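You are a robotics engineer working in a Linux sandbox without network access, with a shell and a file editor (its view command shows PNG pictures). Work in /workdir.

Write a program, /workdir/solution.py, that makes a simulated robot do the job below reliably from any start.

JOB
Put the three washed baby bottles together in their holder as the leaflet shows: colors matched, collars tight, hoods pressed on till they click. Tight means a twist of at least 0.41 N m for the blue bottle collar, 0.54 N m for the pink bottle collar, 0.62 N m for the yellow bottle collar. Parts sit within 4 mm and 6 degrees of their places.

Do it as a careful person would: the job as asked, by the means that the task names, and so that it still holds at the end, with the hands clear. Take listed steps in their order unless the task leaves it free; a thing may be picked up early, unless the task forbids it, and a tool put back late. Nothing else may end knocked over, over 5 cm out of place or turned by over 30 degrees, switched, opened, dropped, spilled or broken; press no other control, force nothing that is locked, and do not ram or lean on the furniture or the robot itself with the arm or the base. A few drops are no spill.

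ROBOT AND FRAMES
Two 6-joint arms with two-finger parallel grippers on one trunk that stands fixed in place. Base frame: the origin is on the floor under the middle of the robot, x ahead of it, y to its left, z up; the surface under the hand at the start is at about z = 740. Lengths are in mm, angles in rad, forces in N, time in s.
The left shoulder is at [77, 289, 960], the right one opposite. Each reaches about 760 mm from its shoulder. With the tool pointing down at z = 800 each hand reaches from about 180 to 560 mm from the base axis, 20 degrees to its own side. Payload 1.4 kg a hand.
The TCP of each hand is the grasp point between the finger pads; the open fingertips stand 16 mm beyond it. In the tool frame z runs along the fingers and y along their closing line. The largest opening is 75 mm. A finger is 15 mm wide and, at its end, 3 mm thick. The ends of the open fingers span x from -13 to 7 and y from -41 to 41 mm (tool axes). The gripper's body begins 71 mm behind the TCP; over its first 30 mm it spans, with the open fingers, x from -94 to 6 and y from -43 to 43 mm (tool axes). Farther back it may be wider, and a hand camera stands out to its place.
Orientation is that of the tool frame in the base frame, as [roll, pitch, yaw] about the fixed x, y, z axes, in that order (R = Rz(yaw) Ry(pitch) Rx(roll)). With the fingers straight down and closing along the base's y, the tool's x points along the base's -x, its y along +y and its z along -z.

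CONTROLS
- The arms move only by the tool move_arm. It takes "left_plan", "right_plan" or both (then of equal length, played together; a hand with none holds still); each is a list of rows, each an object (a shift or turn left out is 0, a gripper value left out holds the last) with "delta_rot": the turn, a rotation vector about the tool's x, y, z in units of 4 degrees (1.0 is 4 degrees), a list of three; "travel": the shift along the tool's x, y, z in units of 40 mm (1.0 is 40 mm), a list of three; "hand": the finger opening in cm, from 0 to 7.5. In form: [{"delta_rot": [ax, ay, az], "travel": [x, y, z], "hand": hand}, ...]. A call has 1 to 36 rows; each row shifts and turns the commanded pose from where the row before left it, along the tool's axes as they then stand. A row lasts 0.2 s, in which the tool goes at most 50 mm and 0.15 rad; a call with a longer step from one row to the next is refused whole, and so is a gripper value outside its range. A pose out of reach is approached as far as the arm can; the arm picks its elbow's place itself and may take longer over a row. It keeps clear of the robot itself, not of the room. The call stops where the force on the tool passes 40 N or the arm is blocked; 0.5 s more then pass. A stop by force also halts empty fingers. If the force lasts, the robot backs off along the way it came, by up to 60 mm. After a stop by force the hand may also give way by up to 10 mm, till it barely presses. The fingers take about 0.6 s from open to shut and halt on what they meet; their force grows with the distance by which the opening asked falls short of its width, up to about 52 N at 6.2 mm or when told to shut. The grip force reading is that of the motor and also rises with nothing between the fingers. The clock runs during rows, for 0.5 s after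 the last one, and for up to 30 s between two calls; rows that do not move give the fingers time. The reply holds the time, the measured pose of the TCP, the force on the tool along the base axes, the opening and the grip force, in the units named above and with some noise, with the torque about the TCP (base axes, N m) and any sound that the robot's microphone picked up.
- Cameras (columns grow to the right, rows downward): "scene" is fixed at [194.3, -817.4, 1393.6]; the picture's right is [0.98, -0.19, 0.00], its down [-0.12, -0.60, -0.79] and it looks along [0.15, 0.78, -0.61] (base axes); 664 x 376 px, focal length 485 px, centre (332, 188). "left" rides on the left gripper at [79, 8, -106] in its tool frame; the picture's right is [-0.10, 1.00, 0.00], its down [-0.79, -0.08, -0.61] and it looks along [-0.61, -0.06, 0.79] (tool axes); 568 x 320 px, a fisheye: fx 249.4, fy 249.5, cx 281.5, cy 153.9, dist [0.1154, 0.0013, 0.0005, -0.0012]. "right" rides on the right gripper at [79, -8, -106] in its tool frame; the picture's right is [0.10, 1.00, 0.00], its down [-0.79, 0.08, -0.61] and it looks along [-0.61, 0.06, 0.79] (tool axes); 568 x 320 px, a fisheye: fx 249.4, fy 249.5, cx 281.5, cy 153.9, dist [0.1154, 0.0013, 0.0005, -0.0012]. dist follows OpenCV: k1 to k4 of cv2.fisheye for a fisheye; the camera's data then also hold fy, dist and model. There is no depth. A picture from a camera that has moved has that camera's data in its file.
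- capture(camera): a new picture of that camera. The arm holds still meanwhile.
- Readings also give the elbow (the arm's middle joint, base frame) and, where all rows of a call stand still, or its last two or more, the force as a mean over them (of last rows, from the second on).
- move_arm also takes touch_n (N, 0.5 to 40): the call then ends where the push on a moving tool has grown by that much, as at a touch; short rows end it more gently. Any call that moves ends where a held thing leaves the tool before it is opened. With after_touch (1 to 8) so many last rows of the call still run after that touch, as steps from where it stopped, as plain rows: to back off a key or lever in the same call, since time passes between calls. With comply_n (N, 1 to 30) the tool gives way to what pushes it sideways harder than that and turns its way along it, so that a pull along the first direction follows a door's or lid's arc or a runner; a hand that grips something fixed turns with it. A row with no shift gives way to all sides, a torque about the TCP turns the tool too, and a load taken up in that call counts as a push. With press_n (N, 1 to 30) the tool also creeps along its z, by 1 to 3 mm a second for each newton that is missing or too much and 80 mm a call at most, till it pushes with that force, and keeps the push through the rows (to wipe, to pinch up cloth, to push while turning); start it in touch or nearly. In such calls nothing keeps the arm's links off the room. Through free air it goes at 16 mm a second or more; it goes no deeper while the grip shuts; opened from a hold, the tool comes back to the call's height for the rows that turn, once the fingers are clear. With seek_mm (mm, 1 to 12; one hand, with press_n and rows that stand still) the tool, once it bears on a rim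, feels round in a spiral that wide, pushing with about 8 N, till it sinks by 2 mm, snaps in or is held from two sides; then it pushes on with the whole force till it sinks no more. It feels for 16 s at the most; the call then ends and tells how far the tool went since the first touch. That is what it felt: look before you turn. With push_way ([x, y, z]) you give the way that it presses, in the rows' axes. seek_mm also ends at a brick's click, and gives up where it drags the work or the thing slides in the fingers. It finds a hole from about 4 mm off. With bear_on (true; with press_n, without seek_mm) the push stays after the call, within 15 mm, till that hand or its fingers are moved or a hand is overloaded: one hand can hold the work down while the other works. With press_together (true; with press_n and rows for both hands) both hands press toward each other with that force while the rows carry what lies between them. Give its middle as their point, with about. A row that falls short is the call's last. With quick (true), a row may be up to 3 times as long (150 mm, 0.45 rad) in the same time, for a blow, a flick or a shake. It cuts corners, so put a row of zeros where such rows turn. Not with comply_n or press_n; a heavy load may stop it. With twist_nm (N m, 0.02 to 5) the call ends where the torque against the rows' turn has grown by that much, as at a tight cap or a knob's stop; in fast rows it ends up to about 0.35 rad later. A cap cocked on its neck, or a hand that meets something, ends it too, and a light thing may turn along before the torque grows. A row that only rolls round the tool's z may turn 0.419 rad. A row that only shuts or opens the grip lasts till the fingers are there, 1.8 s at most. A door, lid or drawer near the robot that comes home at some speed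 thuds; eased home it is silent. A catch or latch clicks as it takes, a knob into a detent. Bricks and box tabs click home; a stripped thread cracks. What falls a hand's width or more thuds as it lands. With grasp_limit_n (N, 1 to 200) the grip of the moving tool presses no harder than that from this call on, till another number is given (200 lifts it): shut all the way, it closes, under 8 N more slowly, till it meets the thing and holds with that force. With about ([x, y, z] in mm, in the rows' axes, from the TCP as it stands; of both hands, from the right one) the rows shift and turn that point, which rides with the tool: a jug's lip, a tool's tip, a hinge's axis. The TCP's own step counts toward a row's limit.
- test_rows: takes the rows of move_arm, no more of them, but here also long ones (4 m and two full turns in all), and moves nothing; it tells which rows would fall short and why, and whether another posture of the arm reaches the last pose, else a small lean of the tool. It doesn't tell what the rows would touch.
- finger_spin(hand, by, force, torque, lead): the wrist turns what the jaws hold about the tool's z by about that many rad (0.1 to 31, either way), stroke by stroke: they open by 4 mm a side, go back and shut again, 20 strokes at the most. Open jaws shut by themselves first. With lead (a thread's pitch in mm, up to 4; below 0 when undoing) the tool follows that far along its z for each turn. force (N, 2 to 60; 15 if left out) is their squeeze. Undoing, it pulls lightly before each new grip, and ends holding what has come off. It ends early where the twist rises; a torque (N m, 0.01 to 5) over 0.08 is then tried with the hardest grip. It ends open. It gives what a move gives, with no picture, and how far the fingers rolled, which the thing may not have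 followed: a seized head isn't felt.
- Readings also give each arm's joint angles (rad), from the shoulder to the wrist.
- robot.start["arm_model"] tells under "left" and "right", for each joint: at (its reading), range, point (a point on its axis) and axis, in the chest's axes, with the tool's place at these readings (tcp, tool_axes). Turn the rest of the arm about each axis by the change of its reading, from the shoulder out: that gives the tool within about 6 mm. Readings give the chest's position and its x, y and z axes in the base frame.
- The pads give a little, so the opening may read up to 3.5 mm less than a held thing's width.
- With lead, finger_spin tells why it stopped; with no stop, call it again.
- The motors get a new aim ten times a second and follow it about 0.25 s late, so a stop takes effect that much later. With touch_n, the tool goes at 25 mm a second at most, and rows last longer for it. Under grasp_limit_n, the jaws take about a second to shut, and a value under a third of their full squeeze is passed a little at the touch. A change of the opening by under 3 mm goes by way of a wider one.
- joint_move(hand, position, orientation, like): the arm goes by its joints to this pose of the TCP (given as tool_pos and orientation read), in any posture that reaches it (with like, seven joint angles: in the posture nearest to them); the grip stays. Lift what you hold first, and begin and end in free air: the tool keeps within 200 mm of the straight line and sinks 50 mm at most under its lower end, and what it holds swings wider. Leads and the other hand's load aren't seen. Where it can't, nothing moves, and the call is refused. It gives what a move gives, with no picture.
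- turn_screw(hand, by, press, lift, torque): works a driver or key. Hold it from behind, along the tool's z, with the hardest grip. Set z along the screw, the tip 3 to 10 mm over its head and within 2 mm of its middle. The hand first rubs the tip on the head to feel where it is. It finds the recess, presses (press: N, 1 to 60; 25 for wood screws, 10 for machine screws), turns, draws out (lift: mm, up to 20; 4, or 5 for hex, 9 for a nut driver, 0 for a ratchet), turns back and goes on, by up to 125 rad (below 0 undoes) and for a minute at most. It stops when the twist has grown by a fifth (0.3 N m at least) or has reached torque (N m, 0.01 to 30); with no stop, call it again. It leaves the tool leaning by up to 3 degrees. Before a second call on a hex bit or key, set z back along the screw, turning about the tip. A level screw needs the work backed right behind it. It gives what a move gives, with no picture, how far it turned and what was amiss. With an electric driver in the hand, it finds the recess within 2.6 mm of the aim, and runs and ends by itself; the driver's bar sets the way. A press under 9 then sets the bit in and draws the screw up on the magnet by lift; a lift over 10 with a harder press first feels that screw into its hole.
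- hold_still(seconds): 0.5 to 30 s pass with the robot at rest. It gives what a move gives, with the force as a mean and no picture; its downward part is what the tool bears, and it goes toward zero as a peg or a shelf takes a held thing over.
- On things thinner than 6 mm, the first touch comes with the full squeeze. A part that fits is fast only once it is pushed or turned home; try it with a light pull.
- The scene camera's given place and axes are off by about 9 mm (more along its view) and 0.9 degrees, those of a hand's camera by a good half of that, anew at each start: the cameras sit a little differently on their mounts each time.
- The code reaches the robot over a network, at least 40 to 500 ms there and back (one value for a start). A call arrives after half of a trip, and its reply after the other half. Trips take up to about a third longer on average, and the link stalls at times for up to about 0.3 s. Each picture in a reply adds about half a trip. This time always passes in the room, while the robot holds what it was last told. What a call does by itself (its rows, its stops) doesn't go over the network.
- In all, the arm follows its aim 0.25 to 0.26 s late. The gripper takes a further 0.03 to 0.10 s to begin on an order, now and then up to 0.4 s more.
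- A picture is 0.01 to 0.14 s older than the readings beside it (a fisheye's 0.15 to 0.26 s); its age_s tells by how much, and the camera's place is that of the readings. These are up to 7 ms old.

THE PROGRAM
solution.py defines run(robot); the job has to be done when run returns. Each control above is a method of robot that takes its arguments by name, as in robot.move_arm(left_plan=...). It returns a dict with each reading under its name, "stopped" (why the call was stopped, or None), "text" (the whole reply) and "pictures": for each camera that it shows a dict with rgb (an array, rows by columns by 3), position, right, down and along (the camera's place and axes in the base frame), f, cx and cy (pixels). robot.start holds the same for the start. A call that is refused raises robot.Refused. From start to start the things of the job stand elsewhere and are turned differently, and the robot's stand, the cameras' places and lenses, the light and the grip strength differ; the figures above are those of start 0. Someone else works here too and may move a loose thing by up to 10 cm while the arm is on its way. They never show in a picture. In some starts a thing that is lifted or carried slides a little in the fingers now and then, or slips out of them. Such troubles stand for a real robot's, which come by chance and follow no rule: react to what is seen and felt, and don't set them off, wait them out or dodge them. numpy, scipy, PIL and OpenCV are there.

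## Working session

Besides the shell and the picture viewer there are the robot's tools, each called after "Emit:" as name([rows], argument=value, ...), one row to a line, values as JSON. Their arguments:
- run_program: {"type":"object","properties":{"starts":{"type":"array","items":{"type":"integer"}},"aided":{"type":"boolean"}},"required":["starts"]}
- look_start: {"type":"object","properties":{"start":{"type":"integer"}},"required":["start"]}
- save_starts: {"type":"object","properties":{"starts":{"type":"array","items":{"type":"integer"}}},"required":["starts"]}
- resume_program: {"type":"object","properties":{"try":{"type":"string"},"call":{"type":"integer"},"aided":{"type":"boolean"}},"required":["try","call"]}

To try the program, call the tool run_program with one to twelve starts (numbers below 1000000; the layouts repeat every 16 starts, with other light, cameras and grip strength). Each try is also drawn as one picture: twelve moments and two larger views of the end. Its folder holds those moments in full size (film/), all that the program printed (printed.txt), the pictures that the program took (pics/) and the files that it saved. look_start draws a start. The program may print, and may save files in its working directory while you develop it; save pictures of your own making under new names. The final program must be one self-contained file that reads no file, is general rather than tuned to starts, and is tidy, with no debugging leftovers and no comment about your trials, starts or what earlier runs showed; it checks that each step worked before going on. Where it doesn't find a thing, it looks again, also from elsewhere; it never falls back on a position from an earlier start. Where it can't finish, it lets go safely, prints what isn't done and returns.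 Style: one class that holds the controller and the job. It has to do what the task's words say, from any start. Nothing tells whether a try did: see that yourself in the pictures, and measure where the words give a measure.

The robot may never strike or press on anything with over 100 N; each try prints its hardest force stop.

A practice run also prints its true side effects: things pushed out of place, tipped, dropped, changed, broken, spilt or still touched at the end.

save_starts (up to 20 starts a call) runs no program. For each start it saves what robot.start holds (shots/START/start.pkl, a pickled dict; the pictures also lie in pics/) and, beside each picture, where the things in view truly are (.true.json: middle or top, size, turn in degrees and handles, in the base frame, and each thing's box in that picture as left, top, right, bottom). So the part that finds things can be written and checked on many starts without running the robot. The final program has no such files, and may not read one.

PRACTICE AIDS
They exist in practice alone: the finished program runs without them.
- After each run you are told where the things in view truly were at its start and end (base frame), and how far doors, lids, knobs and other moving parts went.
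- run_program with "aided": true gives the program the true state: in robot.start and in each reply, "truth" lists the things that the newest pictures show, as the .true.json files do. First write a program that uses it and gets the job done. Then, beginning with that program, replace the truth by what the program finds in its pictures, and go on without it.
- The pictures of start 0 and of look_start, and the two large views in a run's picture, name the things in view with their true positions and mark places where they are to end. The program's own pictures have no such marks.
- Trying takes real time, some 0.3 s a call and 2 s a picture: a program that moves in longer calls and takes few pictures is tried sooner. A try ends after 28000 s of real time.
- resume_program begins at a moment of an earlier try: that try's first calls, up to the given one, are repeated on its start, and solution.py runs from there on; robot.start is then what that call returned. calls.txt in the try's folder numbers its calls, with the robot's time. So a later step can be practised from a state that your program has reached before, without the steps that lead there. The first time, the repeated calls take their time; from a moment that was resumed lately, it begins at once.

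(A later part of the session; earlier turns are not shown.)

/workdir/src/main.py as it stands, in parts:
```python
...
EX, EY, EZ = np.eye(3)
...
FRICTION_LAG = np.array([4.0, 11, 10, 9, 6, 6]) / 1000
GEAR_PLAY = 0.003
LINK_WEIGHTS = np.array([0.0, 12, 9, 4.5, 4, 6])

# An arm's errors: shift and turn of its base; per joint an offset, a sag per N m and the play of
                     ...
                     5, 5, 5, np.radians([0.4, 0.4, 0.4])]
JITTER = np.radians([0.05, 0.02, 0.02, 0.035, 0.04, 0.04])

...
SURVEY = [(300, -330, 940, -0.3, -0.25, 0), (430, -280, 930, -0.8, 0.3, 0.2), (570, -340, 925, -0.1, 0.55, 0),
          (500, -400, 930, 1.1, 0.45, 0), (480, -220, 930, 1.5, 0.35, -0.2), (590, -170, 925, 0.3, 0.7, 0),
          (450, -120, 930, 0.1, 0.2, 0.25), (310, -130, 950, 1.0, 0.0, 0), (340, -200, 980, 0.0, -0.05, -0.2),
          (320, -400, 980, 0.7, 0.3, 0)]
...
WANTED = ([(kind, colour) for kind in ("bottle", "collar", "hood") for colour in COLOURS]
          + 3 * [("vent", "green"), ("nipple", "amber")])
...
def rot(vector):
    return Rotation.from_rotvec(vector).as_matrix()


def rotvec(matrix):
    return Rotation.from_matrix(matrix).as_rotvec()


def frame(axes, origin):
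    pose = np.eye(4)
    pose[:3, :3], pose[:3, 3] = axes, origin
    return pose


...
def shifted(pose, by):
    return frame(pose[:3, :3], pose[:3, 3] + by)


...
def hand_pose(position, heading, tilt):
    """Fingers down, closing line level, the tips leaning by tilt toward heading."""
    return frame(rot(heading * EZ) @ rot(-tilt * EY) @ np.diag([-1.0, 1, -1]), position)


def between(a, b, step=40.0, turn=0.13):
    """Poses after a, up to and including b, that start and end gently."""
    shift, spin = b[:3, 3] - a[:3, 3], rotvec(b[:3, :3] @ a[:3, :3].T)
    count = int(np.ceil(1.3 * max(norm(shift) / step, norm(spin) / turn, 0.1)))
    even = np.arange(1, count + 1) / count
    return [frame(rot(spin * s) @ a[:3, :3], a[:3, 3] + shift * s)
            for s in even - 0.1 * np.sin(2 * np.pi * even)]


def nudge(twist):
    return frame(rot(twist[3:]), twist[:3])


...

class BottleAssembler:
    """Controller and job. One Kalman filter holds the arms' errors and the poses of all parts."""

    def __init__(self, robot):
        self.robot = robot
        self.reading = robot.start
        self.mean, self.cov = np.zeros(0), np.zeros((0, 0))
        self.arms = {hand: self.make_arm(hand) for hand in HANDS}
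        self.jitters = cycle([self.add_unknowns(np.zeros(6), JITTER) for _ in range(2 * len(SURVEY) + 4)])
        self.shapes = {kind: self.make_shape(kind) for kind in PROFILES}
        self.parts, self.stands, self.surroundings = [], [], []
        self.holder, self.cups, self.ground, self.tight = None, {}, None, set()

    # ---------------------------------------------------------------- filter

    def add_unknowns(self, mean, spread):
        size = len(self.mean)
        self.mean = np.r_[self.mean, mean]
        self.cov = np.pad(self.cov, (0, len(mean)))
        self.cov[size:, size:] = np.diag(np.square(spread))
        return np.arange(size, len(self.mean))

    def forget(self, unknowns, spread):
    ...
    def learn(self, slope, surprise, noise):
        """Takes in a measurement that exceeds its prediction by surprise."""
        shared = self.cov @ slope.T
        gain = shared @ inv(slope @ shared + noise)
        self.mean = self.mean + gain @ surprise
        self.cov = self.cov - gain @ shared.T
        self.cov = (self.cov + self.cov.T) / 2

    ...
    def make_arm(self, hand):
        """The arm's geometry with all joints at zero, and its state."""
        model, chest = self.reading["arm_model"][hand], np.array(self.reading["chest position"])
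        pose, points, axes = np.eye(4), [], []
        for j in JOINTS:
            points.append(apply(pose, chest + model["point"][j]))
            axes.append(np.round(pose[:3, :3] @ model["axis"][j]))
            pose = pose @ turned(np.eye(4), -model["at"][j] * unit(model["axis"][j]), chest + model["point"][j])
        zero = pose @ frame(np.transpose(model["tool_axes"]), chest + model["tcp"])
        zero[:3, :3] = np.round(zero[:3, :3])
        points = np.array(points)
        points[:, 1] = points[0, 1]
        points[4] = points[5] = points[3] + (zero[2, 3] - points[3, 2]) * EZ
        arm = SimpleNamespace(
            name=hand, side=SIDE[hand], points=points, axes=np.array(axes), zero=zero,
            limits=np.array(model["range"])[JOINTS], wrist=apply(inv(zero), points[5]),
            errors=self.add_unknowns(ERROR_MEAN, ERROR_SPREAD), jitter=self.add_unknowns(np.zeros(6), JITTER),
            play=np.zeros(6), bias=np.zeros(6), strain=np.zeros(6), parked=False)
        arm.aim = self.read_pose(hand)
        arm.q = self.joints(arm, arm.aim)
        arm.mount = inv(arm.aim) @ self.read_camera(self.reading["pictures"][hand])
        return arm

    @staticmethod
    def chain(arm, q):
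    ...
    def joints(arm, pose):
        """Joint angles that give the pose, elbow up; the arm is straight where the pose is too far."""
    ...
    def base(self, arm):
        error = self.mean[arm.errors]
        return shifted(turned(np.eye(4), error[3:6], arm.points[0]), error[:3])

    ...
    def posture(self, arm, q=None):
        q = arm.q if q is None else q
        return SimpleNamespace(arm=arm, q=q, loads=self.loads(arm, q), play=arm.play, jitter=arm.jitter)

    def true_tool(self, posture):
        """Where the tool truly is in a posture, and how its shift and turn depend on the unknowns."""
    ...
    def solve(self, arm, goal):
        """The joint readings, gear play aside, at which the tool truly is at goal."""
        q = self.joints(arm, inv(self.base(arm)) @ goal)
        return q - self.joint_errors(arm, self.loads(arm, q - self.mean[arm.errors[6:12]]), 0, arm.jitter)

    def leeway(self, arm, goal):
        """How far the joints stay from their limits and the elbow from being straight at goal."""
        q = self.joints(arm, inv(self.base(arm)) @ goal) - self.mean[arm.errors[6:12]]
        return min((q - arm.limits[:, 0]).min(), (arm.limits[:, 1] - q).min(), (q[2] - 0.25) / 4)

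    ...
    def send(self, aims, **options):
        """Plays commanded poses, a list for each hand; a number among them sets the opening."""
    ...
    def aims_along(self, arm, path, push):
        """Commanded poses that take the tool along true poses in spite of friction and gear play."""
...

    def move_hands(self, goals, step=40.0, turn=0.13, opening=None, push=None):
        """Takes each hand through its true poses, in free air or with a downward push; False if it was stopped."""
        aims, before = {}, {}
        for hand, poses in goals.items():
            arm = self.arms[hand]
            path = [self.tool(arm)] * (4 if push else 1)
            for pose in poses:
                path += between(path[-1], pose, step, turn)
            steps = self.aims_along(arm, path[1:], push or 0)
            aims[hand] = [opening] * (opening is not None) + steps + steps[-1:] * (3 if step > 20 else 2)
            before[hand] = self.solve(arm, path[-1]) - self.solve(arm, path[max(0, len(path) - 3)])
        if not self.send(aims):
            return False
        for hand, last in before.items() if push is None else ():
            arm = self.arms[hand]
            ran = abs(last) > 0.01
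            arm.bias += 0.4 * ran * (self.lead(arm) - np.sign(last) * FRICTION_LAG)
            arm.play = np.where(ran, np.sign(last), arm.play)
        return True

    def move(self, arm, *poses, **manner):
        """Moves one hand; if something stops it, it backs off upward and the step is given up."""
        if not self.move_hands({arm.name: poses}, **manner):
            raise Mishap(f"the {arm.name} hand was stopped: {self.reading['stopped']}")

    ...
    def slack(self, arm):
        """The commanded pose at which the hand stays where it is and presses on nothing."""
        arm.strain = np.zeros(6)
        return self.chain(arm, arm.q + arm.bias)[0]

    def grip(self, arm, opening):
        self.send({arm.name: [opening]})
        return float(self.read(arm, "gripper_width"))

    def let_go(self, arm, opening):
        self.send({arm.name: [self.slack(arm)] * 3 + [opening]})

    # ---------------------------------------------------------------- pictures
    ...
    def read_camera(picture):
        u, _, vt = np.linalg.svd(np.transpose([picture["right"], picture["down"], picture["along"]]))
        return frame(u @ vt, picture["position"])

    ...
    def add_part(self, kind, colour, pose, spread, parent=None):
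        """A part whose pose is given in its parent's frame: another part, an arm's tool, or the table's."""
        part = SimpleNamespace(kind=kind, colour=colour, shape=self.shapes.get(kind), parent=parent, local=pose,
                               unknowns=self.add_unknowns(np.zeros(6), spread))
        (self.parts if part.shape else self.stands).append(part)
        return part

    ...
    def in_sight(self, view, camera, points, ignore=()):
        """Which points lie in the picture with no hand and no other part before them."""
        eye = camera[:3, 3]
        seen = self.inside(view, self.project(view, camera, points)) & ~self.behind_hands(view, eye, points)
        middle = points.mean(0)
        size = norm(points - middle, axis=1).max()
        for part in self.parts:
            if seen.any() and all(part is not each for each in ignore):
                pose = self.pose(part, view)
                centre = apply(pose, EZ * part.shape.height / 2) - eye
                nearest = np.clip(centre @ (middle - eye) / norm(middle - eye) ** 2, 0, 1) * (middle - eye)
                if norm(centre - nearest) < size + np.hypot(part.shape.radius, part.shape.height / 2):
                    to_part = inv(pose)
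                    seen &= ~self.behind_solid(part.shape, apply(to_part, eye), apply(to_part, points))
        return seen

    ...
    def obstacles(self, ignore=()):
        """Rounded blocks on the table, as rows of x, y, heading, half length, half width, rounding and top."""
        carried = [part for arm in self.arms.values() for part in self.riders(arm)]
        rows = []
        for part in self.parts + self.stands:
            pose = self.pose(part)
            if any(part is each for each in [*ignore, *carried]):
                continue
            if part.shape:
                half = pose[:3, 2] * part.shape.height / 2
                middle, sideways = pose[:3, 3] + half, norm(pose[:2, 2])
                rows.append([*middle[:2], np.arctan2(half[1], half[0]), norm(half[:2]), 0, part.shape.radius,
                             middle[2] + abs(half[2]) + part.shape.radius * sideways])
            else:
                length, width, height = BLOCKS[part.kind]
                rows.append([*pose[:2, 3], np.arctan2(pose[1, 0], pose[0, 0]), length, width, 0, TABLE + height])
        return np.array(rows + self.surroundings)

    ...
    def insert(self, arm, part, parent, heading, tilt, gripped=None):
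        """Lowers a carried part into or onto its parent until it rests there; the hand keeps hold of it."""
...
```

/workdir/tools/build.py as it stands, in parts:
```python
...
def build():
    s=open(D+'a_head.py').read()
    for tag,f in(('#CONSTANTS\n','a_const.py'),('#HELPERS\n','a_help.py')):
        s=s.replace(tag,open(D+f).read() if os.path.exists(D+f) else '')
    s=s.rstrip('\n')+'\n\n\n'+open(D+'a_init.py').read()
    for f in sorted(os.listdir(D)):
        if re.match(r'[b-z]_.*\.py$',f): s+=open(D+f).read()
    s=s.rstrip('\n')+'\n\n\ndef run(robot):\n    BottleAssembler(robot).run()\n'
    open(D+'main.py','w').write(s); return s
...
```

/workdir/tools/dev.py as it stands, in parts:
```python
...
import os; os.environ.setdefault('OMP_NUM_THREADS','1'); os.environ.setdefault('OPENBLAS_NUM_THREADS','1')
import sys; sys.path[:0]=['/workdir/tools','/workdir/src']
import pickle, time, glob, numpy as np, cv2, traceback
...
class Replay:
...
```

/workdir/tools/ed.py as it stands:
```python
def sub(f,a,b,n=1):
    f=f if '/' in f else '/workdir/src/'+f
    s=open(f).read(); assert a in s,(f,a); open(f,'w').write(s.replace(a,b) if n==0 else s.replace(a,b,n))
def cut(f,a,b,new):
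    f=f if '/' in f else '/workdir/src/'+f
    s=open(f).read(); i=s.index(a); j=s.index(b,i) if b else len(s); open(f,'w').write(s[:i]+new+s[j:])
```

```bash
cd /workdir && cp -r src /tmp/src_022 && cat > /tmp/e1.py <<'E'
import sys; sys.path.insert(0,'/workdir/tools')
from ed import *
# ---- helpers
cut('a_head.py','def between(','def nudge(','''def blend(a, b, share):
    return frame(rot(share * rotvec(b[:3, :3] @ a[:3, :3].T)) @ a[:3, :3], (a + share * (b - a))[:3, 3])


def between(a, b, step, turn):
    """Poses after a, up to and including b, that start and end gently."""
    count = np.ceil(1.3 * max(norm((b - a)[:3, 3]) / step, norm(rotvec(b[:3, :3] @ a[:3, :3].T)) / turn, 0.1))
    even = np.arange(1, count + 1) / count
    return [blend(a, b, share) for share in even - 0.1 * np.sin(2 * np.pi * even)]


''')
sub('a_head.py','GEAR_PLAY = 0.003\n','GEAR_PLAY = 0.003\nSTRAIGHT_ELBOW = 0.24\n')
sub('a_init.py','class BottleAssembler:','''class Thing(SimpleNamespace):
    """A record that equals only itself."""
    __eq__, __ne__, __hash__ = object.__eq__, object.__ne__, object.__hash__


class BottleAssembler:''')
cut('a_init.py','        self.parts, self.stands','\n    # ------','''        self.parts, self.stands, self.surroundings, self.lost = [], [], [], []
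        self.wanted, self.cups = Counter(WANTED), {}
        self.holder = self.rack = self.ground = self.doubt = None
        self.shaken = self.cleared = self.checked = False
''')
sub('b_kin.py','arm = SimpleNamespace(','arm = Thing(')
sub('b_kin.py','strain=np.zeros(6), parked=False)','strain=np.zeros(6), parked=False, gripped=None, opening=75.0)')
sub('b_kin.py','''self.read_camera(self.reading["pictures"][hand])
''','''self.read_camera(self.reading["pictures"][hand])
        tool, slope = self.true_tool(self.posture(arm))
        self.learn(slope[:3], (arm.aim - tool)[:3, 3], np.diag(np.square(HOME_ERROR)))
''')
sub('a_head.py','JITTER =','HOME_ERROR = np.array([2.0, 8, 3])\nJITTER =')
cut('b_kin.py','        q = self.joints(arm, inv(self.base(arm)) @ goal) - self',None,'''        q = np.array([self.joints(arm, inv(self.base(arm)) @ goal) - self.mean[arm.errors[6:12]],
                      self.joints(arm, goal)])
        return min((q - arm.limits[:, 0]).min(), (arm.limits[:, 1] - q).min(),
                   (q[:, 2].min() - STRAIGHT_ELBOW - 0.17) / 2.4)

''')
sub('c_motion.py','    def move_hands(','''    def paced(self, arm, path):
        """The path after its first pose, slowed where the links would not keep up with the motors."""
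        offsets = [self.joints(arm, pose) - self.solve(arm, pose) for pose in path]
        counts = np.minimum(abs(np.diff(offsets, axis=0)).max(1) // 0.012 + 1, 12)
        return [blend(a, b, share) for a, b, count in zip(path, path[1:], counts)
                for share in np.arange(1, count + 1) / count]

    def move_hands(''')
sub('c_motion.py','self.aims_along(arm, path[1:], push or 0)','self.aims_along(arm, self.paced(arm, path), push or 0)')
sub('c_motion.py','''        """Moves one hand; if something stops it, it backs off upward and the step is given up."""
''','')
sub('c_motion.py','''    def let_go(self, arm, opening):
        self.send({arm.name: [self.slack(arm)] * 3 + [opening]})
''','''    def let_go(self, arm):
        arm.gripped = None
        if not self.send({arm.name: [self.slack(arm)] * 3 + [arm.opening]}):
            self.grip(arm, arm.opening)
''')
cut('e_parts.py','        part = SimpleNamespace(kind','        (self.parts if','''        part = Thing(kind=kind, colour=colour, shape=self.shapes.get(kind), parent=parent, local=pose,
                     unknowns=self.add_unknowns(np.zeros(6), spread), place=None, seated=False, misses=0,
                     turned=0.0, tight=False)
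''')
sub('e_parts.py','all(part is not each for each in ignore)','part not in ignore')
sub('f_search.py','all(part is not each for each in ignore)','part not in ignore')
sub('g_plan.py','any(part is each for each in [*ignore, *carried])','part in ignore or part in carried')
E
python /tmp/e1.py && python tools/build.py && cat > /tmp/t1.py <<'E'
import sys; sys.path.insert(0,'/workdir/tools')
from dev import *
from main import *
R=Replay('/workdir/runs/022_start24'); a=BottleAssembler(R); arm=a.arms['right']
print(a.mean[arm.errors[:3]],np.sqrt(np.diag(a.cov))[arm.errors[:3]])
for x,y,z,h,t,l in SURVEY:
    P=hand_pose([x,y,z],h,t)@frame(rot(-l*EX),0); q=a.joints(arm,P)
    print((x,y,z),q,[round((a.joints(arm,shifted(P,s*EX))-q)[2],2) for s in(20,-20)])
print([len(l[1]['right_plan']) for l in R.all[:30] if l[0]=='move_arm'])
E
python /tmp/t1.py
```

```text
1465 lines
[0.76 0.12 1.3 ] [9.46 7.15 5.35]
(300, -330, 940) [-0.17  0.29  1.72  1.38  1.54  0.13] [np.float64(-0.1), np.float64(0.09)]
(430, -280, 930) [0.   0.19 1.83 0.77 1.64 0.76] [np.float64(-0.09), np.float64(0.09)]
(570, -340, 925) [-0.08  0.62  1.29  0.69  1.58  0.02] [np.float64(-0.15), np.float64(0.13)]
(500, -400, 930) [-0.29  0.68  1.1   1.27  1.13 -1.38] [np.float64(-0.17), np.float64(0.14)]
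(480, -220, 930) [ 0.17  0.39  1.56  0.9   1.29 -1.25] [np.float64(-0.11), np.float64(0.1)]
(590, -170, 925) [ 0.23  0.63  1.33  0.49  1.53 -0.05] [np.float64(-0.14), np.float64(0.13)]
(450, -120, 930) [0.33 0.55 1.32 1.01 1.37 0.23] [np.float64(-0.14), np.float64(0.12)]
(310, -130, 950) [ 0.65  0.28  1.63  1.24  1.57 -0.35] [np.float64(-0.08), np.float64(0.08)]
(340, -200, 980) [0.38 0.37 1.41 1.48 1.74 0.39] [np.float64(-0.11), np.float64(0.1)]
(320, -400, 980) [-0.39 -0.03  1.83  1.19  1.31 -1.07] [np.float64(-0.07), np.float64(0.06)]
[11, 13, 11, 17, 9, 17, 10, 13, 15, 13]
```

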